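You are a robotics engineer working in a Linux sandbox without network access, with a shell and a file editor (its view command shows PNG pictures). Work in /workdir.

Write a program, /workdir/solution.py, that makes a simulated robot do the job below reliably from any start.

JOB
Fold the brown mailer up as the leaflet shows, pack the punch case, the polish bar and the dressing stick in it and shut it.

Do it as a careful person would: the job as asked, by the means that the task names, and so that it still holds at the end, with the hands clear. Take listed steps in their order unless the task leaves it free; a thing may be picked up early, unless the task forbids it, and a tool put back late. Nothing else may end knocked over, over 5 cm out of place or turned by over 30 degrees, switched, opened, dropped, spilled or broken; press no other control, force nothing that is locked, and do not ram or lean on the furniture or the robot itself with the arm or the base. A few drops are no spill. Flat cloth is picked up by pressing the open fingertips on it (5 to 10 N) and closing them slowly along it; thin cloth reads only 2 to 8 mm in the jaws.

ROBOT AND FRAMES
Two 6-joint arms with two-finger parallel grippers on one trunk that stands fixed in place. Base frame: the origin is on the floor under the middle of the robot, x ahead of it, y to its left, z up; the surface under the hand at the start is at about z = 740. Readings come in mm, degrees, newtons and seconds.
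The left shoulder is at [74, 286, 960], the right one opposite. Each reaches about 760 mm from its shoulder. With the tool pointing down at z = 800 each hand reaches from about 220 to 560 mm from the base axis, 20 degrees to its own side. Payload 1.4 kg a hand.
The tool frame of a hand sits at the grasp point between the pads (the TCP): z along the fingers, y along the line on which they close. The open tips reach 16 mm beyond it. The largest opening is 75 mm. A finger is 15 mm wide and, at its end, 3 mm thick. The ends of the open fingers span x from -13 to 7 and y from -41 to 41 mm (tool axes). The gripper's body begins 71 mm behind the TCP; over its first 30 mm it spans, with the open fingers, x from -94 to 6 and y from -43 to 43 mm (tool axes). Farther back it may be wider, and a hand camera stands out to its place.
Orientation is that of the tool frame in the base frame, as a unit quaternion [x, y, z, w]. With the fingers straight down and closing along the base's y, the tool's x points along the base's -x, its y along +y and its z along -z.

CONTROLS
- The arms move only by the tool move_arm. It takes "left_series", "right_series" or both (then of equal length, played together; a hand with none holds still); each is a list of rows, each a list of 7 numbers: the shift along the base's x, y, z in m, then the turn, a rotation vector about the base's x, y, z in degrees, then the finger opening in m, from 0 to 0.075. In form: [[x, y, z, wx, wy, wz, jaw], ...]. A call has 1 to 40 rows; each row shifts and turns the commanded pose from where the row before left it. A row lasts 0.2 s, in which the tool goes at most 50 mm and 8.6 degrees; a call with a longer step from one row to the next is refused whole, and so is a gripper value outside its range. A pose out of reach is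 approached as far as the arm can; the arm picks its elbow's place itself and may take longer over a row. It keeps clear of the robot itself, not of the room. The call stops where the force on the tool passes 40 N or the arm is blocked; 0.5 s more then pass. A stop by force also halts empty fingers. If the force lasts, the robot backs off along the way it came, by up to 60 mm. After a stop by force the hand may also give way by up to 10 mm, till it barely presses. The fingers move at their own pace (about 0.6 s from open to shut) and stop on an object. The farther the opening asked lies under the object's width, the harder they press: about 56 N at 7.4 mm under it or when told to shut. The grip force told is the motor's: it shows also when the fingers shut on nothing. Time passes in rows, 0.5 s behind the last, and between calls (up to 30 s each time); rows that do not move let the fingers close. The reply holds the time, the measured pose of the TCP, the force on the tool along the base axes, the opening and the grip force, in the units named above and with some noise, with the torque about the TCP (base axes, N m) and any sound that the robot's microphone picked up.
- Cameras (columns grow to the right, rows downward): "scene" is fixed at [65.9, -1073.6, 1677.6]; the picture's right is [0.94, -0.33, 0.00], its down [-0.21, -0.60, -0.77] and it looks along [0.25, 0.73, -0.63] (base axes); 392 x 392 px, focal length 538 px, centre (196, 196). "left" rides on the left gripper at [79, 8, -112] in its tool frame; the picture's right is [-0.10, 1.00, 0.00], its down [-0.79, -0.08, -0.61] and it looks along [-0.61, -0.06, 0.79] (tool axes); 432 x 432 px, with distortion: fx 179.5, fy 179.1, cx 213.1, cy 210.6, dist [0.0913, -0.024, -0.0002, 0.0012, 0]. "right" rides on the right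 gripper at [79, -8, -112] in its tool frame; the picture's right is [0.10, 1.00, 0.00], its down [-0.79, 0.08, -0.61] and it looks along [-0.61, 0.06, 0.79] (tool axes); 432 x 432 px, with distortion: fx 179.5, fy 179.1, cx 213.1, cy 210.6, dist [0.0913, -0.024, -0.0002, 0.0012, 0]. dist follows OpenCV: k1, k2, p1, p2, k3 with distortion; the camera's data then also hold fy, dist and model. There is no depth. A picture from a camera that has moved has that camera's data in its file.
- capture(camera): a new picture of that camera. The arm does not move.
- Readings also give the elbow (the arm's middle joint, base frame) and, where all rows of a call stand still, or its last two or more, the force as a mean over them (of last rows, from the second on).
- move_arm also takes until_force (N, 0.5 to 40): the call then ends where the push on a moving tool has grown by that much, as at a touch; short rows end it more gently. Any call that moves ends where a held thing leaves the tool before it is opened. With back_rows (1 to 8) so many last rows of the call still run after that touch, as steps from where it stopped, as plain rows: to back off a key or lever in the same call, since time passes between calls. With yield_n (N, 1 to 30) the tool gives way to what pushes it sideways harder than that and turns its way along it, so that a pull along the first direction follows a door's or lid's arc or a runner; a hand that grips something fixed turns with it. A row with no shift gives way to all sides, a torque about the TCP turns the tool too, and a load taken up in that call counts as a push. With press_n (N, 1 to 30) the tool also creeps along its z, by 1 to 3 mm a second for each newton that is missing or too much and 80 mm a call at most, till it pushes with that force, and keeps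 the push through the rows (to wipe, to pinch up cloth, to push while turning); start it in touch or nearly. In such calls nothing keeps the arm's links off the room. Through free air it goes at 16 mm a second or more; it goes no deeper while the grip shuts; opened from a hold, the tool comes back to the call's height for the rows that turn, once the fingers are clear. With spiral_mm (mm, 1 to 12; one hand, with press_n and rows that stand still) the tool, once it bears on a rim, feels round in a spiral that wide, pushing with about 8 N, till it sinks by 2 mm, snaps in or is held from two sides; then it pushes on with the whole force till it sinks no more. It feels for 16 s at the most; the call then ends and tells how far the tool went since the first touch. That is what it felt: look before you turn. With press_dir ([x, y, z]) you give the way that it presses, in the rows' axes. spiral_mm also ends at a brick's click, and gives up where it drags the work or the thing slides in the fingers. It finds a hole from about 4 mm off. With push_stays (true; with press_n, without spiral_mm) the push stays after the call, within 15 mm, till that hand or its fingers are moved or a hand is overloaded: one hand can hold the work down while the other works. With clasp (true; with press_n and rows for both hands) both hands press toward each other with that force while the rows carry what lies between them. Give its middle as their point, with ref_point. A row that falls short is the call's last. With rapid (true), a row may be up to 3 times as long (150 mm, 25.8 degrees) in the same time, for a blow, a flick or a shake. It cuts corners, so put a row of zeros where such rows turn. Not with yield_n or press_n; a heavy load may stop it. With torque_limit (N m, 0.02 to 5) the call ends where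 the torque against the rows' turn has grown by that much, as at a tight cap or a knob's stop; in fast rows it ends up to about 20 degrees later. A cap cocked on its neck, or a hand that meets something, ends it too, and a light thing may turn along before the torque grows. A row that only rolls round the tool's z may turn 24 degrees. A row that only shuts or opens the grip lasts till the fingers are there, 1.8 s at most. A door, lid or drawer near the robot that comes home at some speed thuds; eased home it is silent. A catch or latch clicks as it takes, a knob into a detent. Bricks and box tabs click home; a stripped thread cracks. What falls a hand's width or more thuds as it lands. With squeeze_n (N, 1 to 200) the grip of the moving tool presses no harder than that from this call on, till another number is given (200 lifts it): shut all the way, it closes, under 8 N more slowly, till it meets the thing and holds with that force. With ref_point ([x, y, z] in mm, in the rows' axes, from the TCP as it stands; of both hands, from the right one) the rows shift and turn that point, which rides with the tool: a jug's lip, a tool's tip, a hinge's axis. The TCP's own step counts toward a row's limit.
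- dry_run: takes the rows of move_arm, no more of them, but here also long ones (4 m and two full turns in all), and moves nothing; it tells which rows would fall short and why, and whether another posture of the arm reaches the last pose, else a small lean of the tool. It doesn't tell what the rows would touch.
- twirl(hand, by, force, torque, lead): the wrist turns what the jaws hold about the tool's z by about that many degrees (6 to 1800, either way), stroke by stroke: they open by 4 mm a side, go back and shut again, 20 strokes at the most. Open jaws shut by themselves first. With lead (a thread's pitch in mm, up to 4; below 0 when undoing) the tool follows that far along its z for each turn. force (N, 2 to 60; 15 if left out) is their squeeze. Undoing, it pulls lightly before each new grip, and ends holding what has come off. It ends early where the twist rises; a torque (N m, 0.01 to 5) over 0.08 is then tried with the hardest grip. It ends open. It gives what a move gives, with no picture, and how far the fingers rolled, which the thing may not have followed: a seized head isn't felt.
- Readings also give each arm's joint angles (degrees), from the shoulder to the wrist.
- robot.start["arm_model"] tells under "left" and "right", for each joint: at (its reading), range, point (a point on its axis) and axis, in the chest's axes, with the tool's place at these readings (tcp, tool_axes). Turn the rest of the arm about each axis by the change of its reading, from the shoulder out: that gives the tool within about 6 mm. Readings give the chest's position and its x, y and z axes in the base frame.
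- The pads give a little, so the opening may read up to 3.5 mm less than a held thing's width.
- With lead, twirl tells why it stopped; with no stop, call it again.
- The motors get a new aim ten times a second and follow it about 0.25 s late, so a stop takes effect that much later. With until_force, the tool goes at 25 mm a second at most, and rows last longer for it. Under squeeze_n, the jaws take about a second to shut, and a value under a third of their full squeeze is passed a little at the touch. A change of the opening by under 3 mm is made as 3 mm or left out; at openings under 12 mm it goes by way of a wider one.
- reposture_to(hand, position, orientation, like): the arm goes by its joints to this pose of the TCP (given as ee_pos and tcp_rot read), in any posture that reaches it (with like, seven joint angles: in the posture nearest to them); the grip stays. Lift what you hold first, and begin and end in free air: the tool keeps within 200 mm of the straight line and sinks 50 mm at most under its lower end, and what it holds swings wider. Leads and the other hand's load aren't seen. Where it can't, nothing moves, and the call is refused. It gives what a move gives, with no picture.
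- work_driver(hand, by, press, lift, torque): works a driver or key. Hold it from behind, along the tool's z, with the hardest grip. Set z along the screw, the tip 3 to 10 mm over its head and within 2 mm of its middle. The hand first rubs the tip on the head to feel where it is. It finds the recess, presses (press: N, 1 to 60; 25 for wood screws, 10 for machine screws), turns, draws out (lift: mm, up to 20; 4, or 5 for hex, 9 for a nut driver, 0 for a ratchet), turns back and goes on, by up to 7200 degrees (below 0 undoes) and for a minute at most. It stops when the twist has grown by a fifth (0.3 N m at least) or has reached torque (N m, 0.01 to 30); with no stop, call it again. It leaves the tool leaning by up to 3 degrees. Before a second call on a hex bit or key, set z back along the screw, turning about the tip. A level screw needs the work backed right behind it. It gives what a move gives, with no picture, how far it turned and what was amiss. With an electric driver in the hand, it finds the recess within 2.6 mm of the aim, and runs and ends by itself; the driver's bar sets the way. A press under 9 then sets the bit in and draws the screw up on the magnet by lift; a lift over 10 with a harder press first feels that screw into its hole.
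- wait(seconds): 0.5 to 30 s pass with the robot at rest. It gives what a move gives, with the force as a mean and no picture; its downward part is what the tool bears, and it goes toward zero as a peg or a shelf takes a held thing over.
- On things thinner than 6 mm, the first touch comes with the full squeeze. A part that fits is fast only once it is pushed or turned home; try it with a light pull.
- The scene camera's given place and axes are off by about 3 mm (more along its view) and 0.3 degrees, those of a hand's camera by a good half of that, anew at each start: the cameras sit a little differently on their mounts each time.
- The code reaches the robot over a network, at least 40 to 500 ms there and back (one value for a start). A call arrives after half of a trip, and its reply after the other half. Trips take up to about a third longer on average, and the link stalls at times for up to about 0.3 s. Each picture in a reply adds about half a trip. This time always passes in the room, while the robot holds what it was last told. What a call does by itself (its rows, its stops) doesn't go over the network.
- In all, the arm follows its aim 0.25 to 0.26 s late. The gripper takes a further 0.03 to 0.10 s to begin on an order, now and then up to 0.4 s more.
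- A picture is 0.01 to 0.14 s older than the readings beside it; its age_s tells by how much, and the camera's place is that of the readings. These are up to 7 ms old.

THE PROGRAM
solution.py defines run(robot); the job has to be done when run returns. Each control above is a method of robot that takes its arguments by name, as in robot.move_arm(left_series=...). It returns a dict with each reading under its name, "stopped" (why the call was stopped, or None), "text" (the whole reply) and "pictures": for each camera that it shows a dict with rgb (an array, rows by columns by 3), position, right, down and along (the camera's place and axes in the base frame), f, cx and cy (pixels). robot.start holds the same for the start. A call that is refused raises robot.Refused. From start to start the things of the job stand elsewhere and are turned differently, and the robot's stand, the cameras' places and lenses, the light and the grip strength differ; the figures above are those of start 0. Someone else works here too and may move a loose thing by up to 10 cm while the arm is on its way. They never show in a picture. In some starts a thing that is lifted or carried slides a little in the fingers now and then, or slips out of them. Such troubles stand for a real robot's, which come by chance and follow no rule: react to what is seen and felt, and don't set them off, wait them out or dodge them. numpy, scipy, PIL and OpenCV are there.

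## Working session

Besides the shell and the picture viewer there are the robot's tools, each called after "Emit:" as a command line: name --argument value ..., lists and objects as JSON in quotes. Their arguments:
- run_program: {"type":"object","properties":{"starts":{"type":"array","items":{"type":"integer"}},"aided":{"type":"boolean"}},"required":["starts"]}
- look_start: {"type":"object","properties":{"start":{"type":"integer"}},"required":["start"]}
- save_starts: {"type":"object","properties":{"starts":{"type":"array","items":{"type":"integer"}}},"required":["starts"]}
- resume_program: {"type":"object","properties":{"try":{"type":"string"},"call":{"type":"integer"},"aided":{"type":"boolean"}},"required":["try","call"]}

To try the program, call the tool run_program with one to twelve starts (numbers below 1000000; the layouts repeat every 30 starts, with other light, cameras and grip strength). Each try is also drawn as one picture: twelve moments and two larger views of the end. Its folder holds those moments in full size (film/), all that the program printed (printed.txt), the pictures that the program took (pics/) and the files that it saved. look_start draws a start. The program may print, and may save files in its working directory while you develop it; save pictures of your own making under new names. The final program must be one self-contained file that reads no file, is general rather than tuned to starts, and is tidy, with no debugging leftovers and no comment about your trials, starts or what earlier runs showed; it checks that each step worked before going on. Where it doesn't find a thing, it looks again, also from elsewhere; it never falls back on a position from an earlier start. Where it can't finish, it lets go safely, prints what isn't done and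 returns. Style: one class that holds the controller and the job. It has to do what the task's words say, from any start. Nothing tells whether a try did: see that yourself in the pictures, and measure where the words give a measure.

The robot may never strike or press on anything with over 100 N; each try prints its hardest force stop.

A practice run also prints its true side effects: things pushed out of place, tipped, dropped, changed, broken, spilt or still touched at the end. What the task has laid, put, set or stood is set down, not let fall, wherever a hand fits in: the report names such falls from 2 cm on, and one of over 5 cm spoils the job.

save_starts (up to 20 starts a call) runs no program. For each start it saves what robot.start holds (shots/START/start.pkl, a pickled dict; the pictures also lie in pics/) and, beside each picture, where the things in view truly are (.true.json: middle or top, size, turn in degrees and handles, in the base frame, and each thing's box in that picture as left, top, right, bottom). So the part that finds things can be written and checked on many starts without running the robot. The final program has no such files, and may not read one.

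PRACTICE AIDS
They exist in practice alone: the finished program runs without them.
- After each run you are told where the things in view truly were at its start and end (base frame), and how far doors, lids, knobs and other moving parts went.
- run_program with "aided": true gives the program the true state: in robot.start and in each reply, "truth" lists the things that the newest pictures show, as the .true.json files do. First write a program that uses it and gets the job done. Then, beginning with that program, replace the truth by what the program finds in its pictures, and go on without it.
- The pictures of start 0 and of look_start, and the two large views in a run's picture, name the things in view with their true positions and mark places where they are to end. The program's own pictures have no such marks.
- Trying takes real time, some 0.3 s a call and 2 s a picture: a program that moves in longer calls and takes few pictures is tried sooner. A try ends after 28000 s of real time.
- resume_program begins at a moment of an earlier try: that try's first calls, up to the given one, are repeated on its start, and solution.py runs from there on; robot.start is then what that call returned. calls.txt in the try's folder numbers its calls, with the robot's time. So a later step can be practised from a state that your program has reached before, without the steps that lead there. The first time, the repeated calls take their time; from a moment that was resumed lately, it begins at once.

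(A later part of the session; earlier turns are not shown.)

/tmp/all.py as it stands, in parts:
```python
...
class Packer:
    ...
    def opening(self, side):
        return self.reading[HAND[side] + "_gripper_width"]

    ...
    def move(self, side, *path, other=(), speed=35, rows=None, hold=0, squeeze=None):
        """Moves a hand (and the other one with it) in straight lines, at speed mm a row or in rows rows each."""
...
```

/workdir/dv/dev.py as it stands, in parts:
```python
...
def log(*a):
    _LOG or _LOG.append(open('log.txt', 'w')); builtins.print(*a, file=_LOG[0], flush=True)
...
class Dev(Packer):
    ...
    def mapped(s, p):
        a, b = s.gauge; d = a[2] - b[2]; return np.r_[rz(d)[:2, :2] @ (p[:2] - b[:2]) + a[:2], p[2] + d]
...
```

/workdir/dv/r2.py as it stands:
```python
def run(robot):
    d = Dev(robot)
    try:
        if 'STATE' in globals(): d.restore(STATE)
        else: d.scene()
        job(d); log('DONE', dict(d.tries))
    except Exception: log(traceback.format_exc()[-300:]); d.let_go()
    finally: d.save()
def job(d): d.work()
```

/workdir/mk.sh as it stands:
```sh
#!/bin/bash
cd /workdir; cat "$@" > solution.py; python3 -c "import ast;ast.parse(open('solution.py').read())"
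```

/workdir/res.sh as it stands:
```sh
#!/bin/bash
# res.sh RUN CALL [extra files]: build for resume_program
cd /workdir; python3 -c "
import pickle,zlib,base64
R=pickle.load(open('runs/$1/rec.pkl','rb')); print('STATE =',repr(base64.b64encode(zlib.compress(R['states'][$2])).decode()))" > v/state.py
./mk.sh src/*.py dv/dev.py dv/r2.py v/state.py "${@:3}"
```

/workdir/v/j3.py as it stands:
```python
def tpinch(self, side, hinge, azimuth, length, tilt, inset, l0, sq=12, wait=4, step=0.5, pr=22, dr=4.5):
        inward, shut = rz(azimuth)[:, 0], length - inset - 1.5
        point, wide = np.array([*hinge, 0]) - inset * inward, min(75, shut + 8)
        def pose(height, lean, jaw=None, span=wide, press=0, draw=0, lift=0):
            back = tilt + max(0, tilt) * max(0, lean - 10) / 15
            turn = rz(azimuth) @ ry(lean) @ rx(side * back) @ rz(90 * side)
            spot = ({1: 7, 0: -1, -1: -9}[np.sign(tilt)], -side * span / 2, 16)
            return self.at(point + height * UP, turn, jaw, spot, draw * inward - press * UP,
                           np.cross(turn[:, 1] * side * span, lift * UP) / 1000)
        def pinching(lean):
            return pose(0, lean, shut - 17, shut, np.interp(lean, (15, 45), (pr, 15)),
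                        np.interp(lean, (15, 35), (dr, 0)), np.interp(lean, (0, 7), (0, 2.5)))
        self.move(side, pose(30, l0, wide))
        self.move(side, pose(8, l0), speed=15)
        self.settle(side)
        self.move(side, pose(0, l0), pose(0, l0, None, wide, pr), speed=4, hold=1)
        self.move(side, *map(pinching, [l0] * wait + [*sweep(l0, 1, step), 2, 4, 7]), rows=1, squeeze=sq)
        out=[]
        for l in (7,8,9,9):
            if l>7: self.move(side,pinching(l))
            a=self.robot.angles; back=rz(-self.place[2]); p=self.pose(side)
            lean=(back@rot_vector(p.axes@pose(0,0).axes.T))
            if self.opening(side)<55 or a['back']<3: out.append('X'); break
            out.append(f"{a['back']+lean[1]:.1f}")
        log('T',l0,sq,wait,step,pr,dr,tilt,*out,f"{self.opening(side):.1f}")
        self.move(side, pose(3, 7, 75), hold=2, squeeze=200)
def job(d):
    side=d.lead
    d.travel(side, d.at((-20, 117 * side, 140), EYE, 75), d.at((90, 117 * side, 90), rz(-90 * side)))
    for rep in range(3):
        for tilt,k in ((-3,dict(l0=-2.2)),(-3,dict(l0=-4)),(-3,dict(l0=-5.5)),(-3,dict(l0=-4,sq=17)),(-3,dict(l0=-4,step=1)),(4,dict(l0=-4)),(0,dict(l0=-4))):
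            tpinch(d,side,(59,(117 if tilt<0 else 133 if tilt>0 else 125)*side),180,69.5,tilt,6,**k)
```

```bash
cd /workdir; d=$(ls -d runs/* | tail -1); echo $d; grep -E '^T' $d/log.txt | sort -s -k2,8; grep -o 'm=.*' $d/log.txt | tail -1
```

```text
runs/106_start48
T -2.2 12 4 0.5 22 4.5 -3 3.1 X 46.8
T -2.2 12 4 0.5 22 4.5 -3 X 44.2
T -2.2 12 4 0.5 22 4.5 -3 X 45.5
T -4 12 4 0.5 22 4.5 -3 X 43.4
T -4 12 4 0.5 22 4.5 -3 X 43.9
T -4 12 4 0.5 22 4.5 -3 X 46.0
T -4 12 4 0.5 22 4.5 0 X 45.8
T -4 12 4 0.5 22 4.5 0 X 46.0
T -4 12 4 0.5 22 4.5 0 X 43.9
T -4 12 4 0.5 22 4.5 4 X 44.2
T -4 12 4 0.5 22 4.5 4 X 45.2
T -4 12 4 0.5 22 4.5 4 X 44.7
T -4 12 4 1 22 4.5 -3 X 44.7
T -4 12 4 1 22 4.5 -3 X 46.3
T -4 12 4 1 22 4.5 -3 X 46.0
T -4 17 4 0.5 22 4.5 -3 X 54.1
T -4 17 4 0.5 22 4.5 -3 X 46.0
T -4 17 4 0.5 22 4.5 -3 X 45.5
T -5.5 12 4 0.5 22 4.5 -3 X 43.4
T -5.5 12 4 0.5 22 4.5 -3 X 43.9
T -5.5 12 4 0.5 22 4.5 -3 X 43.7
m=[248  34  10]
```

```bash
cd /workdir; python3 - <<'E'
s=open('v/j3.py').read()
s=s.replace("self.move(side, pose(3, 7, 75), hold=2, squeeze=200)","self.move(side, pose(0, 2, 69, 69,3), hold=2, squeeze=200); self.move(side, pose(20, 0),hold=1)")
s=s.replace("            tpinch(d,","            d.place=d.mapped(d.robot.place)+off\n            tpinch(d,").replace("    for rep in range(3):","    off=d.place-d.mapped(d.robot.place); log('off',off)\n    for rep in range(3):")
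s=s.replace('''f"{self.opening(side):.1f}")''','''f"{self.opening(side):.1f}",self.place.astype(int))''')
open('v/j3.py','w').write(s)
E
./res.sh 103_start48 256 v/j3.py
```

```text
(no output)
```

Emit:
resume_program --try "103_start48" --call 256 --aided true

```text
start 48: the program ran to its end; ended at 834 s after 200 calls; force stops 0; side effects: none; picture: runs/107_start48/film.png
truly, at the start (base frame, mm): brown mailer middle [293.0, 83.0, 741.0], turned -104.0 degrees; punch case middle [486.0, 291.0, 748.0], turned -154.0 degrees; brown mailer inside top [296.0, 82.0, 743.0], turned -104.0 degrees; polish bar middle [556.0, -172.0, 748.0], turned -152.0 degrees; dressing stick middle [358.0, -248.0, 748.0], turned -141.0 degrees; brown mailer right back ear middle [354.0, -58.0, 741.0], turned to 0.0 degrees (shut 90.0, open 0.0); brown mailer right inner wall middle [240.0, -124.0, 741.0], turned to 0.0 degrees (shut 90.0, open 0.0); brown mailer right lid wing middle [448.0, -75.0, 741.0], turned to 0.0 degrees (shut 90.0, open 0.0); brown mailer right wall top middle [249.0, -86.0, 741.0], turned to 0.0 degrees (shut 90.0, open 0.0); brown mailer right outer wall middle [259.0, -48.0, 741.0], turned to -0.0 degrees (shut 90.0, open 0.0); brown mailer left outer wall middle [326.0, 214.0, 741.0], turned to -0.0 degrees (shut 90.0, open 0.0); brown mailer left front ear middle [231.0, 224.0, 741.0], turned to -0.0 degrees (shut 90.0, open 0.0); brown mailer left wall top middle [336.0, 252.0, 741.0], turned to 0.0 degrees (shut 90.0, open 0.0); brown mailer front wall middle [200.0, 107.0, 741.0], turned to -0.0 degrees (shut 90.0, open 0.0); brown mailer left back ear middle [414.0, 177.0, 741.0], turned to 0.0 degrees (shut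 90.0, open 0.0); brown mailer back wall middle [385.0, 59.0, 741.0], turned to -0.0 degrees (shut 90.0, open 0.0)
truly, at the end (base frame, mm): brown mailer middle [361.0, 89.0, 743.0], turned -108.0 degrees; punch case middle [549.0, 352.0, 748.0], turned -148.0 degrees; brown mailer inside top [365.0, 88.0, 745.0], turned -108.0 degrees; polish bar middle [547.0, -331.0, 748.0], turned -167.0 degrees; dressing stick middle [355.0, -276.0, 748.0], turned -142.0 degrees; brown mailer left back ear middle [488.0, 175.0, 742.0], turned to -0.0 degrees (shut 90.0, open 0.0); brown mailer left lid wing middle [576.0, 138.0, 742.0], turned to 1.3 degrees (shut 90.0, open 0.0); brown mailer left outer wall middle [403.0, 217.0, 743.0], turned to 0.3 degrees (shut 90.0, open 0.0); brown mailer left wall top middle [416.0, 255.0, 744.0], turned to 0.8 degrees (shut 90.0, open 0.0); brown mailer back wall middle [452.0, 59.0, 742.0], turned to 1.7 degrees (shut 90.0, open 0.0); brown mailer left inner wall middle [428.0, 292.0, 745.0], turned to 0.9 degrees (shut 90.0, open 0.0); brown mailer lid middle [541.0, 29.0, 742.0], turned to -0.1 degrees (shut 90.0, open 0.0); brown mailer left front ear middle [338.0, 224.0, 780.0], turned to -0.6 degrees (shut 90.0, open 0.0); brown mailer front wall middle [300.0, 109.0, 781.0], turned to 79.9 degrees (shut 90.0, open 0.0); brown mailer tuck flap middle [626.0, 1.0, 742.0], turned to 0.4 degrees (shut 90.0, open 0.0); brown mailer right inner wall middle [294.0, -114.0, 744.0], turned to 0.7 degrees (shut 90.0, open 0.0)
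truly, parts that move: brown mailer right back ear turns from 90 (shut) to 0 (open) degrees: 0 at the start, 0 to 0 on the way, 0 at the end; brown mailer right inner wall turns from 90 (shut) to 0 (open) degrees: 0 at the start, 0 to 1.2 on the way, 0.7 at the end; brown mailer right lid wing turns from 90 (shut) to 0 (open) degrees: 0 at the start, 0 to 0 on the way, 0 at the end; brown mailer right wall top turns from 90 (shut) to 0 (open) degrees: 0 at the start, -0.1 to 0.6 on the way, 0.6 at the end; brown mailer right outer wall turns from 90 (shut) to 0 (open) degrees: -0 at the start, -0 to -0 on the way, 0 at the end; brown mailer left outer wall turns from 90 (shut) to 0 (open) degrees: -0 at the start, -7.1 to 2.3 on the way, 0.3 at the end; brown mailer left front ear turns from 90 (shut) to 0 (open) degrees: -0 at the start, -0.8 to -0 on the way, -0.6 at the end; brown mailer left wall top turns from 90 (shut) to 0 (open) degrees: 0 at the start, 0 to 4 on the way, 0.8 at the end
```

```bash
cd /workdir; d=$(ls -d runs/* | tail -1); echo $d; grep -E '^(T|off)' $d/log.txt | sort -s -k2,8
```

```text
runs/107_start48
T -2.2 12 4 0.5 22 4.5 -3 2.6 2.5 1.7 1.7 64.5 [355  44  -5]
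T -2.2 12 4 0.5 22 4.5 -3 3.2 3.2 3.2 3.2 64.7 [356  61  -9]
T -2.2 12 4 0.5 22 4.5 -3 6.1 6.1 6.1 6.2 62.7 [369  75 -13]
T -4 12 4 0.5 22 4.5 -3 3.3 3.2 3.2 3.2 64.5 [353  47  -6]
T -4 12 4 0.5 22 4.5 -3 4.9 4.9 4.9 4.9 64.7 [357  63  -9]
T -4 12 4 0.5 22 4.5 -3 4.8 4.7 4.8 4.8 56.7 [368  76 -14]
T -4 12 4 0.5 22 4.5 0 3.4 3.5 3.4 3.4 64.7 [355  59  -9]
T -4 12 4 0.5 22 4.5 0 7.2 7.2 7.2 7.2 61.9 [367  74 -12]
T -4 12 4 0.5 22 4.5 0 3.9 3.9 3.8 3.8 58.0 [349  87 -18]
T -4 12 4 0.5 22 4.5 4 4.1 4.0 4.1 4.1 64.5 [354  57  -9]
T -4 12 4 0.5 22 4.5 4 8.8 8.8 8.8 8.8 64.5 [364  74 -12]
T -4 12 4 0.5 22 4.5 4 3.7 3.6 3.6 3.7 56.2 [351  86 -17]
T -4 12 4 1 22 4.5 -3 2.9 2.9 2.9 2.9 64.5 [354  55  -8]
T -4 12 4 1 22 4.5 -3 6.2 6.3 6.4 6.4 64.5 [362  72 -11]
T -4 12 4 1 22 4.5 -3 3.8 3.8 3.8 3.8 56.4 [356  83 -16]
T -4 17 4 0.5 22 4.5 -3 3.0 3.0 3.1 3.1 64.5 [354  51  -7]
T -4 17 4 0.5 22 4.5 -3 6.4 6.3 6.4 6.4 64.5 [361  68 -10]
T -4 17 4 0.5 22 4.5 -3 3.8 3.7 3.8 3.8 56.2 [359  81 -16]
T -5.5 12 4 0.5 22 4.5 -3 3.2 3.2 3.2 3.2 64.5 [352  49  -7]
T -5.5 12 4 0.5 22 4.5 -3 6.9 6.9 6.9 6.9 64.5 [360  65  -9]
T -5.5 12 4 0.5 22 4.5 -3 X 45.8 [363  79 -15]
off [0.9 0.8 0.2]
```

```bash
cd /workdir && wc -l src/*.py && cat src/a_head.py src/b_pics.py
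```

```text
  322 src/a_head.py
  331 src/b_pics.py
  132 src/c_arm.py
  103 src/d_eye.py
  474 src/e_fold.py
  118 src/f_pack.py
  128 src/g_job.py
 1608 total
"""Folds the brown mailer as its leaflet shows, packs three things in it and shuts it.

Lengths are in mm, angles in degrees, forces in N and moments in N m.  A side is +1 (left) or -1
(right) and names a hand as well as a half of the mailer.  The mailer frame lies on the table under
the middle of the mailer's bottom, with x toward the lid and y to the left.
"""
import re
from collections import Counter, namedtuple
from contextlib import suppress
from itertools import permutations, product

import cv2
import numpy as np
from scipy.linalg import block_diag
from scipy.optimize import least_squares
from scipy.spatial.transform import Rotation

SIDES = (1, -1)
HAND = {1: "left", -1: "right"}
TABLE = 740.0
UP = np.array([0.0, 0.0, 1.0])
ZERO = np.zeros(3)
EYE = np.eye(3)
CELL = 5.0                       # the floor map, of where the table is free, has cells of this size
CELLS = np.stack(np.meshgrid(np.arange(80, 900, CELL), np.arange(-600, 601, CELL), [TABLE], indexing="ij"), -1)[:, :, 0]


def rot(vector):
    return cv2.Rodrigues(np.radians(np.asarray(vector, float)))[0]


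def rot_vector(matrix):
    return Rotation.from_matrix(matrix).as_rotvec(degrees=True)


def rx(angle):
    return rot((angle, 0, 0))


def ry(angle):
    return rot((0, angle, 0))


def rz(angle):
    return rot((0, 0, angle))


def sin(angle):
    return np.sin(np.radians(angle))


def cos(angle):
    return np.cos(np.radians(angle))


def bearing(x, y):
    return np.degrees(np.arctan2(y, x))


def norm(vectors):
    return np.linalg.norm(vectors, axis=-1)


def unit(vectors):
    return vectors / (norm(vectors)[..., None] + 1e-9)


def sweep(start, end, step):
    """Evenly spaced values after start, up to and including end."""
    return np.linspace(start, end, int(np.ceil(abs(end - start) / step + 1e-6)) + 1)[1:]


# ---------------------------------------------------------------------------------------- the arms

DOWN = np.diag([-1.0, 1.0, -1.0])
TIP = (-1, 0, 16)                # middle of the shut fingertips, in tool axes
CORNER = (7, 0, 16)              # their corner on the camera's side
ON_PACK = (-15, 0, 16)           # where the middle of a held pack is
UPPER_ARM, FOREARM, ELBOW_KINK, WRIST = 264.0, 252.24, 13.76, 74.0
JOINT_LOW = np.array([-148, -88, 20, -88, 2, -118])
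JOINT_HIGH = np.array([173, 118, 175, 88, 178, 118])
STIFFNESS = np.radians([80, 80, 80, 10, 10, 10])             # N m for each degree
STICTION = np.array([0.20, 0.40, 0.28, 0.26, 0.26, 0.22])    # what a joint trails by
FLEX = np.array([0, 0.04, 0.04, 0.28, 0.6, 0.1])             # degrees for each N m, beyond what the motor reads
HANG = np.array([0, 0.08, 0.03, 0.14, 0.06, 0.25])           # the play that weight takes up
BACKLASH = np.array([0.11, 0.04, 0.05, 0.05, 0.01, 0.04])    # the play that motion takes up
WEIGHTS = np.array([11.3, 6.2, 7.0, 6.9])                    # at the elbow, the wrist's two joints and the hand
# Likely size of an arm's errors: joint zeros, shift and turn of its foot, shift and turn of its camera.
ARM_ERROR = np.array([0.5, 1, 1, 2, 2, 2] + [6] * 3 + [0.5] * 3 + [2] * 3 + [0.2] * 3)

# Poses from which the hands picture the flat blank: fingertip x, y, z, lean back, lean out, turn.
SURVEY = [(370, 190, 930, 8, 35, 0), (300, 80, 900, -10, 70, 30), (340, 240, 810, -10, 40, 70),
          (400, 200, 820, -10, -10, 30), (300, 160, 940, 10, -10, 10), (400, 100, 820, 40, 10, 30),
          (380, 100, 820, 40, 40, -90), (340, 160, 900, 20, 0, -120), (400, 390, 950, 0, 0, -90),
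          (380, 120, 820, 10, 60, -110), (320, 160, 860, 30, 70, -30), (400, 280, 860, 40, 70, 30),
          (420, 160, 820, -10, 10, -50)]
# Poses from which they keep track of the mailer; at the last they wait.
LOOKOUTS = [(360, 230, 930, 10, 22, -75), (290, 130, 900, 25, 15, -20), SURVEY[0]]
SEARCH = [(400, 390, 950, 0, 0, -90), (370, 260, 950, 15, 10, -90), (370, 300, 930, 30, 0, 0), (300, 300, 930, -10, 0, 0)]

# Where a hand is to be.  jaw None keeps the opening; load is the force and moment it is to exert.
Pose = namedtuple("Pose", "tcp axes jaw load", defaults=(None, np.zeros(6)))
# A hand's picture, with the links' angles and the camera's given place and axes in the tool frame.
Shot = namedtuple("Shot", "side q picture mount mount_axes")


def arm_foot(side):
    return np.array([60.0, 300.0 * side, 960.0])


def arm_chain(side, q):
    """A point on each joint's axis, the axes, and the tool's place and axes at these joint angles."""
    swing = rz(-side * q[0])
    shoulder = arm_foot(side) + swing @ (20, 0, 0)
    elbow = shoulder + swing @ ry(q[1]) @ UP * UPPER_ARM
    pitch = elbow + swing @ ry(q[1] + q[2] - ELBOW_KINK) @ UP * FOREARM
    pitched = swing @ ry(q[1] + q[2] + q[3] - 180)
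    wrist = pitch - pitched[:, 2] * WRIST
    tilted = pitched @ rx(side * (q[4] - 90))
    tool = tilted @ rz(side * q[5]) @ DOWN
    points = np.array([arm_foot(side), shoulder, elbow, pitch, wrist, wrist])
    axes = np.array([-side * UP, *[swing[:, 1]] * 3, side * pitched[:, 0], side * tilted[:, 2]])
    return points, axes, wrist + tool @ (44, 0, 166.3), tool


def tool_at(side, q):
    return arm_chain(side, q)[2:]


def joints_for(side, tcp, axes):
    """Joint angles for a tool pose; beyond the arm's reach, those of the stretched arm."""
    wrist = tcp - axes @ (44, 0, 166.3) - arm_foot(side)
    swing = bearing(*wrist[:2])
    pitch, tilt, roll = Rotation.from_matrix(rz(-swing) @ axes @ DOWN).as_euler("YXZ", degrees=True)
    out, high = norm(wrist[:2]) - 20 + WRIST * sin(pitch), wrist[2] + WRIST * cos(pitch)
    bend = (out ** 2 + high ** 2 - UPPER_ARM ** 2 - FOREARM ** 2) / (2 * UPPER_ARM * FOREARM)
    bend = np.degrees(np.arccos(np.clip(bend, -1, 1)))
    shoulder = bearing(high, out) - bearing(UPPER_ARM + FOREARM * cos(bend), FOREARM * sin(bend))
    elbow = bend + ELBOW_KINK
    return np.array([-side * swing, shoulder, elbow, pitch + 180 - shoulder - elbow,
                     90 + side * tilt, side * roll])


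def joint_room(side, pose):
    """How far the nearest joint is from its end at this pose."""
    q = joints_for(side, pose.tcp, pose.axes)
    return min((q - JOINT_LOW).min(), (JOINT_HIGH - q).min())


def sag(side, q):
    """How far the links hang beyond what the motors read."""
    points, axes, tcp, tool = arm_chain(side, q)
    loads = np.vstack([points[2:5], tcp + tool @ (-40, 0, -90)])
    levers = np.array([WEIGHTS[first:] @ (loads[first:] - point) for first, point in zip((0, 0, 1, 2, 3, 3), points)])
    torque = (levers[:, 0] * axes[:, 1] - levers[:, 1] * axes[:, 0]) / 1000
    return FLEX * torque + HANG * np.tanh(torque / 0.1)


def true_tool(side, q, error):
    """Where the tool really is when the links stand at q."""
    tcp, axes = tool_at(side, q + error[:6])
    turn = rot(error[9:12])
    return arm_foot(side) + turn @ (tcp - arm_foot(side)) + error[6:9], turn @ axes


def true_camera(shot, error):
    """Where a hand's camera really was for a shot, and its axes."""
    tcp, axes = true_tool(shot.side, shot.q, error)
    return tcp + axes @ (shot.mount + error[12:15]), axes @ rot(error[15:]) @ shot.mount_axes


def hand_pose(point, turn=EYE, jaw=None, spot=TIP, force=ZERO, moment=ZERO):
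    """The hand, turned from straight down, with its spot (tool axes) at point and exerting force there."""
    axes = turn @ DOWN
    lever = axes @ spot
    return Pose(np.asarray(point) - lever, axes, jaw, np.r_[force, moment + np.cross(lever, force) / 1000])


def posture(side, x, y, z, back, out, yaw, jaw=0):
    """A pose told for the left hand and mirrored for the right."""
    return hand_pose((x, y * side, z), ry(-back) @ rx(-side * out) @ rz(side * yaw), jaw)


def drawn_back(pose, distance):
    return Pose(pose.tcp - distance * pose.axes[:, 2], pose.axes, pose.jaw)


def lifted(pose, height):
    return Pose(pose.tcp + height * UP, pose.axes, pose.jaw)


# -------------------------------------------------------------------------------------- the mailer

HALF = 1.5                       # half the card's thickness
Panel = namedtuple("Panel", "parent hinge axis outline")
Frames = namedtuple("Frames", "turns shifts")


def draw_blank():
    """The panels of the flat blank, parents first.  A positive angle folds a panel up."""
    def whole(left):
        return left + [(x, -y) for x, y in left[::-1]]

    panels = {
        "base": (None, (0, 0), (0, 0), whole([(-59, 98), (59, 98)])),
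        "front": ("base", (-59, 0), (0, 1),
                  whole([(-121.5, 0.5), (-124.4, 7.1), (-131.5, 10), (-131.5, 95), (-59, 95)])),
        "back": ("base", (59, 0), (0, -1), whole([(59, 95), (131.7, 95)])),
        "lid": ("back", (131.7, 0), (0, -1), whole([(131.7, 87.3), (246.7, 87.3)])),
        "tuck": ("lid", (246.7, 0), (0, -1), whole([(246.7, 85), (290, 83), (305, 78), (311, 70), (313, 60)])),
    }
    ear = [(130, 95), (127.5, 125), (113.5, 150.3), (65, 150.3), (61.5, 146.5), (61.5, 95)]
    wing = [(133.5, 87.3), (135.5, 100), (140, 110), (147, 120), (157, 131), (170, 143), (181, 152),
            (216, 152), (238, 87.3)]
    inner = [(56, 178.2), (54.3, 249.3), (41, 249.3), (41, 253), (21, 253), (21, 249.3)]
    halves = {
        "front ear": ("front", 95, [(-x, y) for x, y in ear]),
        "back ear": ("back", 95, ear),
        "wing": ("lid", 87.3, wing),
        "outer": ("base", 98, [(-59.7, 98), (-59.7, 171.3), (59.7, 171.3), (59.7, 98)]),
        "top": ("outer", 171.3, [(-57, 171.3), (-57, 178.2), (57, 178.2), (57, 171.3)]),
        "inner": ("top", 178.2, inner + [(-x, y) for x, y in inner[::-1]]),
    }
    for side in SIDES:
        for name, (parent, hinge, outline) in halves.items():
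            panels[name, side] = ((parent, side) if parent in halves else parent, (0, side * hinge), (side, 0),
                                  [(x, side * y) for x, y in outline])
    return {name: Panel(parent, np.array([*hinge, HALF]), np.array([*axis, 0.0]), np.array(outline, float))
            for name, (parent, hinge, axis, outline) in panels.items()}


PANELS = draw_blank()
NUMBER = {name: number for number, name in enumerate(PANELS)}
CREASES = list(PANELS)[1:]
FLAT = dict.fromkeys(CREASES, 0.0)
LOCKED = {"outer": 90.0, "top": 87.0, "inner": 93.0, "front ear": 90.0, "back ear": 90.0}
# The packs in the order of the task, with their length, width and height.
PACKS = {"punch case": (125, 42, 17), "polish bar": (110, 36, 17), "dressing stick": (100, 25, 17)}
# How the hand leans back, leans out and turns while it pushes an ear in, by the ear's angle.
EAR_LEANS = {"back": [(-20, 0, 35, 30), (45, 5, 35, 35), (90, 22, 32, 52), (130, 30, 30, 65), (155, 32, 30, 70)],
             "front": [(-20, 10, 25, 55), (45, 10, 22, 58), (90, 8, 20, 65), (155, 2, 22, 70)]}
WALL_UP, EAR_IN, WING_IN, LID_SHUT = 62, 68, 78, 80          # angles from which a fold counts as made


def wall_moment(angle):
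    return 0.0052 * (0.4 * angle + 8)


def lid_moment(angle):
    return np.interp(angle, (0, 13, 60, 90), (0, 0.16, 0.19, 0.25))


def tuck_moment(angle):
    """What it takes to bend the tuck flap on from where its first bend left it."""
    return np.interp(angle, (40, 79, 114), (0, 0.22, 0.26))


def mailer_frame(place):
    return rz(place[2]), np.array([place[0], place[1], TABLE])


def panel_frames(place, angles):
    """For each panel the turn and shift that take its points of the flat blank to the base frame.

    With its back wall only a little bent, the blank rests on its heavier end, the lid.
    """
    def hinged(name, parent, angle):
        fold, hinge = rot(PANELS[name].axis * angle), PANELS[name].hinge
        return parent[0] @ fold, parent[0] @ (hinge - fold @ hinge) + parent[1]

    frames = {"base": hinged("back", mailer_frame(place), -angles["back"] * (0 < angles["back"] < 35))}
    for name in CREASES:
        frames[name] = hinged(name, frames[PANELS[name].parent], angles[name])
    return Frames(*map(np.array, zip(*frames.values())))


def placed(frames, panels, points):
    """Where points of the flat blank are, each on the panel of that number."""
    return np.einsum("nij,nj->ni", frames.turns[panels], points) + frames.shifts[panels]


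def lineage(name):
    """The creases that move a panel."""
    return [] if name == "base" else [name] + lineage(PANELS[name].parent)


def rim_samples(outline, step):
    """Points along a polygon and the outward normals there."""
    winding = np.sign(cv2.contourArea(outline.astype(np.float32), True))
    points, normals = [], []
    for a, b in zip(outline, np.roll(outline, -1, 0)):
        count = round(norm(b - a) / step)
        points += [[*(a + (b - a) * (i + 0.5) / count), HALF] for i in range(count)]
        normals += [winding * unit(np.array([b[1] - a[1], a[0] - b[0], 0]))] * count
    return np.array(points), np.array(normals)


def draw_stencil():
    """The flat blank in cells of 1 mm, by y and x from -STENCIL_MIDDLE on, each with its panel's number."""
    stencil = np.full((2 * STENCIL_MIDDLE + 1,) * 2, 255, np.uint8)
    for name, panel in PANELS.items():
        cv2.fillPoly(stencil, [np.int32(np.round(16 * (panel.outline + STENCIL_MIDDLE)))], NUMBER[name], shift=4)
    return stencil


STENCIL_MIDDLE = 320
STENCIL = draw_stencil()
RIM, RIM_OUT = map(np.vstack, zip(*[rim_samples(panel.outline, 6) for panel in PANELS.values()]))
RIM_PANEL = np.repeat(range(len(PANELS)), [len(rim_samples(panel.outline, 6)[0]) for panel in PANELS.values()])
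CORNERS = np.insert(np.vstack([panel.outline for panel in PANELS.values()]), 2, HALF, axis=1)
CORNER_PANEL = np.repeat(range(len(PANELS)), [len(panel.outline) for panel in PANELS.values()])


def first_hit(eye, points, frames):
    """The panel (-1: none) that the ray from eye through each point meets first, and how far along."""
    start, ray = (eye - frames.shifts[:, None]) @ frames.turns, (points - eye) @ frames.turns
    along = (HALF - start[..., 2]) / (ray[..., 2] + 1e-9)
    x, y = (np.clip(start[..., i] + along * ray[..., i] + STENCIL_MIDDLE + 0.5, 0, 2 * STENCIL_MIDDLE).astype(int)
            for i in (0, 1))
    along[(STENCIL[y, x] != np.arange(len(PANELS))[:, None]) | (along < 0)] = np.inf
    return np.where(along.min(0) < np.inf, along.argmin(0), -1), along.min(0)

# ------------------------------------------------------------------------------------ the pictures

# A picture with the camera's true place and axes (columns: right, down, along) and maps made from it.
View = namedtuple("View", "picture eye axes card table evidence warmth slope")
# Edges of the mailer that a view should show: points, their image normals, panels, and which have no card behind.
Edges = namedtuple("Edges", "points normals panels open")


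def tints(rgb):
    """Red over green, green over blue, and the brightness of each pixel."""
    red, green, blue = np.moveaxis(cv2.GaussianBlur(rgb.astype(np.float32), (0, 0), 0.6), 2, 0)
< truncated lines 343-398 >
... & (beyond > 0.97)
    seen &= (pixels > 3).all(1) & (pixels < np.array(view.card.shape[::-1]) - 4).all(1)
    tangent, out = project(view, points + along) - pixels, project(view, points + across) - pixels
    normals = unit(tangent[:, ::-1] * (1, -1))
    normals *= np.sign((normals * out).sum(1))[:, None]
    seen &= norm(tangent) * norm(ray) / view.picture["f"] > 0.3
    return Edges(points[seen], normals[seen], panels[seen], outside[seen] < 0)


def profile(view, edges, offsets):
    """Pixels across each edge, and how steeply the picture changes there in that direction."""
    pixels = project(view, edges.points)[:, None] + offsets[:, None] * edges.normals[:, None]
    nx, ny = edges.normals.T
    weights = np.stack([nx * nx, 2 * nx * ny, ny * ny], 1)[:, None]
    return pixels, np.sqrt(np.maximum((sample(view.slope, pixels) * weights).sum(2), 0))


def find_edges(view, edges, reach):
    """Where the picture has each edge, within reach pixels, and the weight that finding deserves."""
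    offsets = np.arange(-reach - 4, reach + 4.1, 0.5)
    pixels, slope = profile(view, edges, offsets)
    card, table = (np.cumsum(sample(image, pixels), 1) for image in (view.card, view.table))
    at, rows = np.arange(8, len(offsets) - 8), np.arange(len(pixels))
    card_in, card_out = (card[:, at - 2] - card[:, at - 8]) / 6, (card[:, at + 7] - card[:, at + 1]) / 6
    table_out = (table[:, at + 7] - table[:, at + 1]) / 6
    farther = 0.2 * abs(offsets[at]) / reach

    # Card against the table: the middle of the change in colour.
    score = card_in * table_out * edges.open[:, None] - farther
    sharp, best = score.max(1) > 0.5, at[score.argmax(1)]
    run = sample(view.warmth, pixels)[rows[:, None], best[:, None] + np.arange(-8, 9)]
    first, last = run[:, :3].mean(1, keepdims=True), run[:, -3:].mean(1, keepdims=True)
    by_colour = offsets[best] - 4.25 + 0.5 * np.clip((run - last) / (first - last + 1e-3), -0.2, 1.2).sum(1)

    # Card against anything else: the steepest change.
    peaks = (slope[:, at] >= slope[:, at - 1]) & (slope[:, at] >= slope[:, at + 1])
    score = np.minimum(slope[:, at] / 0.08, 1) * peaks * card_in * np.maximum(card_out, edges.open[:, None])
    score -= 2 * farther
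    offset = np.where(sharp, by_colour, offsets[at[score.argmax(1)]])
    weight = np.where(sharp, 1.0, 0.4 * (score.max(1) > 0.25))
    return project(view, edges.points) + offset[:, None] * edges.normals, weight


def edge_system(view, frames, nudged, reach, sharp_only=False):
    """Equations that pull the model onto a view: one column for each nudged state, six for the camera."""
    edges = visible_edges(view, frames)
    if not len(edges.points):
        return np.zeros((0, len(nudged) + 6)), np.zeros(0), np.zeros(0)
    found, weight = find_edges(view, edges, reach)
    points, pixels = edges.points, project(view, edges.points)
    pull = np.stack([((project(view, points + d) - pixels) * edges.normals).sum(1) for d in EYE], 1)
    local = np.einsum("nji,nj->ni", frames.turns[edges.panels], points - frames.shifts[edges.panels])
    columns = [((placed(other, edges.panels, local) - points) * pull).sum(1) for other in nudged]
    rows = np.column_stack(columns + [-pull, -np.radians(np.cross(points - view.eye, pull))])
    used = weight > (0.9 if sharp_only else 0)
    return rows[used], ((found - pixels) * edges.normals).sum(1)[used], weight[used]


def robust_step(rows, misses, weight, scale, doubt, strayed):
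    """Least squares that outliers do not sway, held by doubt to where it was before it strayed."""
    step = np.zeros(rows.shape[1])
    for width in scale * np.array([4, 2, 1, 1, 1]):
        trust = (weight / 0.7) ** 2 / (1 + ((misses - rows @ step) / width) ** 2) ** 2
        information = rows.T @ (rows * trust[:, None]) + np.diag(doubt ** -2.0)
        step = np.linalg.solve(information, rows.T @ (trust * misses) - strayed / doubt ** 2)
    return step, information


def fit_camera(view, place):
    """The view with its camera moved to where it saw the flat blank from, and how well that is known."""
    doubt, strayed = np.array([30.0] * 3 + [8.0] * 3), np.zeros(6)
    for reach in (16, 12, 8, 5, 3, 3):
        rows, misses, weight = edge_system(view, panel_frames(place, FLAT), [], reach, True)
        step, information = robust_step(rows, misses, weight, max(1, reach / 4), doubt, strayed)
        view = view._replace(eye=view.eye + step[:3], axes=rot(step[3:]) @ view.axes)
        strayed += step
    return view, information, np.sum(abs(misses) < 1)


def fit_mailer(views, place, angles, doubts, reaches=(10, 6, 4, 3)):
    """The place and crease angles near those given that fit the views best."""
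    size = 3 + len(CREASES)
    doubt = np.r_[10, 10, 3, [doubts[name] for name in CREASES], np.tile([0.8] * 3 + [0.15] * 3, len(views))]
    strayed = np.zeros(len(doubt))
    for reach in reaches:
        nudged = [panel_frames(place + nudge, angles) for nudge in EYE]
        nudged += [panel_frames(place, {**angles, name: angles[name] + 1}) for name in CREASES]
        systems = [edge_system(view, panel_frames(place, angles), nudged, reach) for view in views]
        rows = np.hstack([np.vstack([system[0][:, :size] for system in systems]),
                          block_diag(*[system[0][:, size:] for system in systems])])
        misses, weight = (np.concatenate([system[i] for system in systems]) for i in (1, 2))
        step = robust_step(rows, misses, weight, max(1, reach / 4), doubt, strayed)[0]
        strayed += step
        place, angles = place + step[:3], {name: angles[name] + turn for name, turn in zip(CREASES, step[3:])}
        views = [view._replace(eye=view.eye + moved[:3], axes=rot(moved[3:]) @ view.axes)
                 for view, moved in zip(views, step[size:].reshape(-1, 6))]
    return place, angles


def agreement(views, place, angles, chosen=slice(None)):
    """How well the mailer explains the views: it should cover card alone, and its chosen rims should show."""
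    frames, score = panel_frames(place, angles), 0.0
    corners = placed(frames, CORNER_PANEL, CORNERS)
    for view in views:
        cover, pixels = np.zeros_like(view.evidence), np.int32(np.clip(8 * project(view, corners), -9e4, 9e4))
        for outline in np.split(pixels, np.flatnonzero(np.diff(CORNER_PANEL)) + 1):
            cv2.fillPoly(cover, [outline], 1, shift=4)
        score += 0.1 * np.vdot(cover, view.evidence)
        edges = visible_edges(view, frames, chosen)
        if len(edges.points):
            score += np.clip(profile(view, edges, np.arange(-2, 3))[1].max(1) / 0.04 - 1.25, -1, 1).sum()
    return score


def scan_creases(views, place, angles, names):
    """Swings these creases in turn to where they agree best with the views, if those tell."""
    for name in names:
        moved = np.isin(RIM_PANEL, [NUMBER[panel] for panel in PANELS if name in lineage(panel)])
        trials = np.r_[angles[name], -16 * (name[0] in ("front ear", "back ear", "wing")):112:4]
        scores = [agreement(views, place, {**angles, name: angle}, moved) for angle in trials]
        angles = {**angles, name: trials[np.argmax(scores - 0.2 * np.minimum(abs(trials - trials[0]), 30))]}
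    return angles


def track_mailer(views, place, angles, unsure, fixed):
    """How well the mailer agrees with the views, its place and its crease angles, all found from a guess."""
    starts = place, search_place(views[:2], place, angles, 120, 40)[0]
    place = max((search_place(views, start, angles, 40, 16) for start in starts), key=lambda found: found[1])[0]
    angles = scan_creases(views, place, angles, unsure)
    doubts = {name: 0.3 if name in fixed else 6 if name in unsure else 2 for name in CREASES}
    place, angles = fit_mailer(views, place, angles, doubts)
    return agreement(views, place, angles), place, angles


def outline_found(views, place, angles):
    """The share of the mailer's outline that the views show where it should be."""
    found = []
    for view in views:
        edges = visible_edges(view, panel_frames(place, angles))
        if len(edges.points):
            pixels, weight = find_edges(view, edges, 4)
            found += list(((norm(pixels - project(view, edges.points)) < 1.5) & (weight > 0))[edges.open])
    return sum(found) / (len(found) + 20)


def search_place(views, place, angles, reach, swing):
    """The place within reach and swing where the outline best parts card from table, and its score."""
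    frames, probes = panel_frames(place, angles), []
    turn, origin = mailer_frame(place)
    for view in views:
        if reach > 100:
            points = np.vstack([placed(frames, RIM_PANEL, RIM + depth * RIM_OUT)[::3] for depth in (-18, 18)])
        else:
            edges = visible_edges(view, frames)
            rim, ray = edges.points[edges.open][::2], edges.points[edges.open][::2] - view.eye
            out = edges.normals[edges.open][::2] @ view.axes[:, :2].T * norm(ray)[:, None] / view.picture["f"]
            points = np.vstack([rim + depth * out for depth in (-9, -3, 3, 9)])
        if len(points):
            sign = np.where(first_hit(view.eye, points, frames)[0] >= 0, 1.0, -1.0)
            probes.append((view, view.card - view.table, (points - origin) @ turn, sign))
    best, step = (0.0, tuple(place)), reach / 7
    for count in (7, 3, 3):
        x0, y0, yaw0 = best[1]
        grid = np.arange(-count, count + 1)
        shifts = np.array([(x0 + step * i, y0 + step * j, TABLE) for i in grid for j in grid])
        for yaw in yaw0 + grid * step * swing / reach:
            scores = sum(sample(image, project(view, shifts[:, None] + points @ rz(yaw).T)) @ sign
                         for view, image, points, sign in probes) + np.zeros(len(shifts))
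            best = max(best, (scores.max(), (*shifts[scores.argmax(), :2], yaw)))
        step /= 3
    return np.array(best[1]), best[0] / max(1, sum(len(probe[3]) for probe in probes))


def fit_arms(sightings, errors, place):
    """The arms' errors and the blank's place that explain best from where the cameras saw the blank.

    A sighting holds the shot, its view as fit_camera moved it, how well that is known, and the place
    that the blank was taken to have.  Also returns how far off each sighting stays, in standard errors.
    """
    size, whitening = len(ARM_ERROR), []
    for shot, view, information, _ in sightings:
        points, axes = arm_chain(shot.side, shot.q)[:2]
        play = 0.1 * np.hstack([np.radians(np.cross(axes, view.eye - points)), axes])
        scatter = np.linalg.inv(information) + play.T @ play + np.diag([0.3] * 3 + [0.03] * 3) ** 2
        whitening.append(np.linalg.inv(np.linalg.cholesky(scatter)))

    def unpack(values):
        return {1: values[:size], -1: values[size:2 * size]}, values[2 * size:]

    def misses(values):
        errors, place = unpack(values)
        for (shot, view, _, taken), white in zip(sightings, whitening):
            eye, axes = true_camera(shot, errors[shot.side])
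            turn = rz(taken[2] - place[2])
            eye = turn @ (eye - mailer_frame(place)[1]) + mailer_frame(taken)[1]
            yield white @ np.r_[eye - view.eye, rot_vector(turn @ axes @ view.axes.T)]

    values = np.r_[errors[1], errors[-1], place]
    for width in (100, 20, 6):
        trust = [1 / np.hypot(1, (norm(miss) / width) ** 2) for miss in misses(values)]
        values = least_squares(lambda v: np.r_[np.ravel([t * miss for t, miss in zip(trust, misses(v))]),
                                               v[:2 * size] / np.tile(ARM_ERROR, 2)], values, max_nfev=2).x
    return *unpack(values), norm(np.array(list(misses(values))))


def on_map(outlines, margin=0):
    """The cells of the floor map within margin of these polygons."""
    mask = np.zeros(CELLS.shape[:2], np.uint8)
    for outline in outlines:
        corners = [np.round((outline[:, 1::-1] - CELLS[0, 0, 1::-1]) / CELL).astype(np.int32)]
        cv2.polylines(cv2.fillPoly(mask, corners, 1), corners, True, 1, 1 + int(2 * margin / CELL))
    return mask > 0


def footprint(place, names=tuple(PANELS)):
    """The outlines of flat panels on the table."""
    return [PANELS[name].outline @ rz(place[2])[:2, :2].T + place[:2] for name in names]


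def pack_outline(name, place):
    corners = np.array([(1, 1), (-1, 1), (-1, -1), (1, -1)]) * PACKS[name][:2] / 2
    return corners @ rz(place[2])[:2, :2].T + place[:2]


def map_floor(views, place):
    """Where the table top is free of all but the flat blank and the packs."""
    bare = sum(sample(view.table, project(view, CELLS)) > 0.6 for view in views) >= 2
    bare = cv2.morphologyEx(np.uint8(bare), cv2.MORPH_OPEN, np.ones((3, 3))) > 0
    floor = np.uint8(bare | on_map(footprint(place)))
    floor = cv2.morphologyEx(floor, cv2.MORPH_CLOSE, cv2.getStructuringElement(cv2.MORPH_ELLIPSE, (19, 19)))
    floor[:np.argmax(bare.sum(1) * CELL > 200)] = 0
    return floor > 0


def find_pack(view, name, floor):
    """How well the view shows a pack lying on the floor map, and its x, y and turn."""
    height, (rim, normals) = PACKS[name][2], rim_samples(pack_outline(name, ZERO), 8)
    colour = paint(view, name)
    ground = np.maximum(view.table, cv2.morphologyEx(view.card * (1 - colour), cv2.MORPH_OPEN, np.ones((7, 7))))
    marked = sample(colour, project(view, CELLS + height * UP)) * floor
    count, _, sizes, middles = cv2.connectedComponentsWithStats(cv2.dilate(np.uint8(marked > 0.5), None, iterations=3))

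    def scores(centres, yaw, depths):
        points, out = centres[:, None] + (rim * (1, 1, 0)) @ rz(yaw).T, normals @ rz(yaw).T
        points[..., 2] += height * (((view.eye - points) * out).sum(2) < 0)
        return sum(sample(ground, project(view, points + depth * out))
                   - sample(ground, project(view, points - depth * out)) for depth in depths).mean(1) / len(depths)

    found = [(0.0, (0, 0, 0))]
    for blob in 1 + np.argsort(-sizes[1:, cv2.CC_STAT_AREA])[:3]:
        best = (-1, (*(CELLS[0, 0, :2] + CELL * middles[blob, ::-1]), 0))
        for step, steps, turns, depths in ((6, 7, range(0, 180, 6), (8,)), (2, 3, range(-6, 7, 2), (2, 5)),
                                           (0.7, 2, (-1.4, -0.7, 0, 0.7, 1.4), (1, 2.5, 4))):
            x0, y0, yaw0 = best[1]
            grid = step * np.arange(-steps, steps + 1)
            centres = np.array([(x0 + dx, y0 + dy, TABLE) for dx in grid for dy in grid])
            trials = {yaw0 + turn: scores(centres, yaw0 + turn, depths) for turn in turns}
            best = max((score.max(), (*centres[score.argmax(), :2], yaw)) for yaw, score in trials.items())
        x, y, yaw = best[1]
        top = np.mgrid[-0.48:0.48:21j, -0.45:0.45:7j, 1:2].T[0] * PACKS[name] @ rz(yaw).T + (x, y, TABLE)
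        if 0.1 < sample(colour, project(view, top)).mean() < 0.85:      # each pack has a label
            found.append((scores(np.array([(x, y, TABLE)]), yaw, (5,))[0], best[1]))
    return max(found)
```

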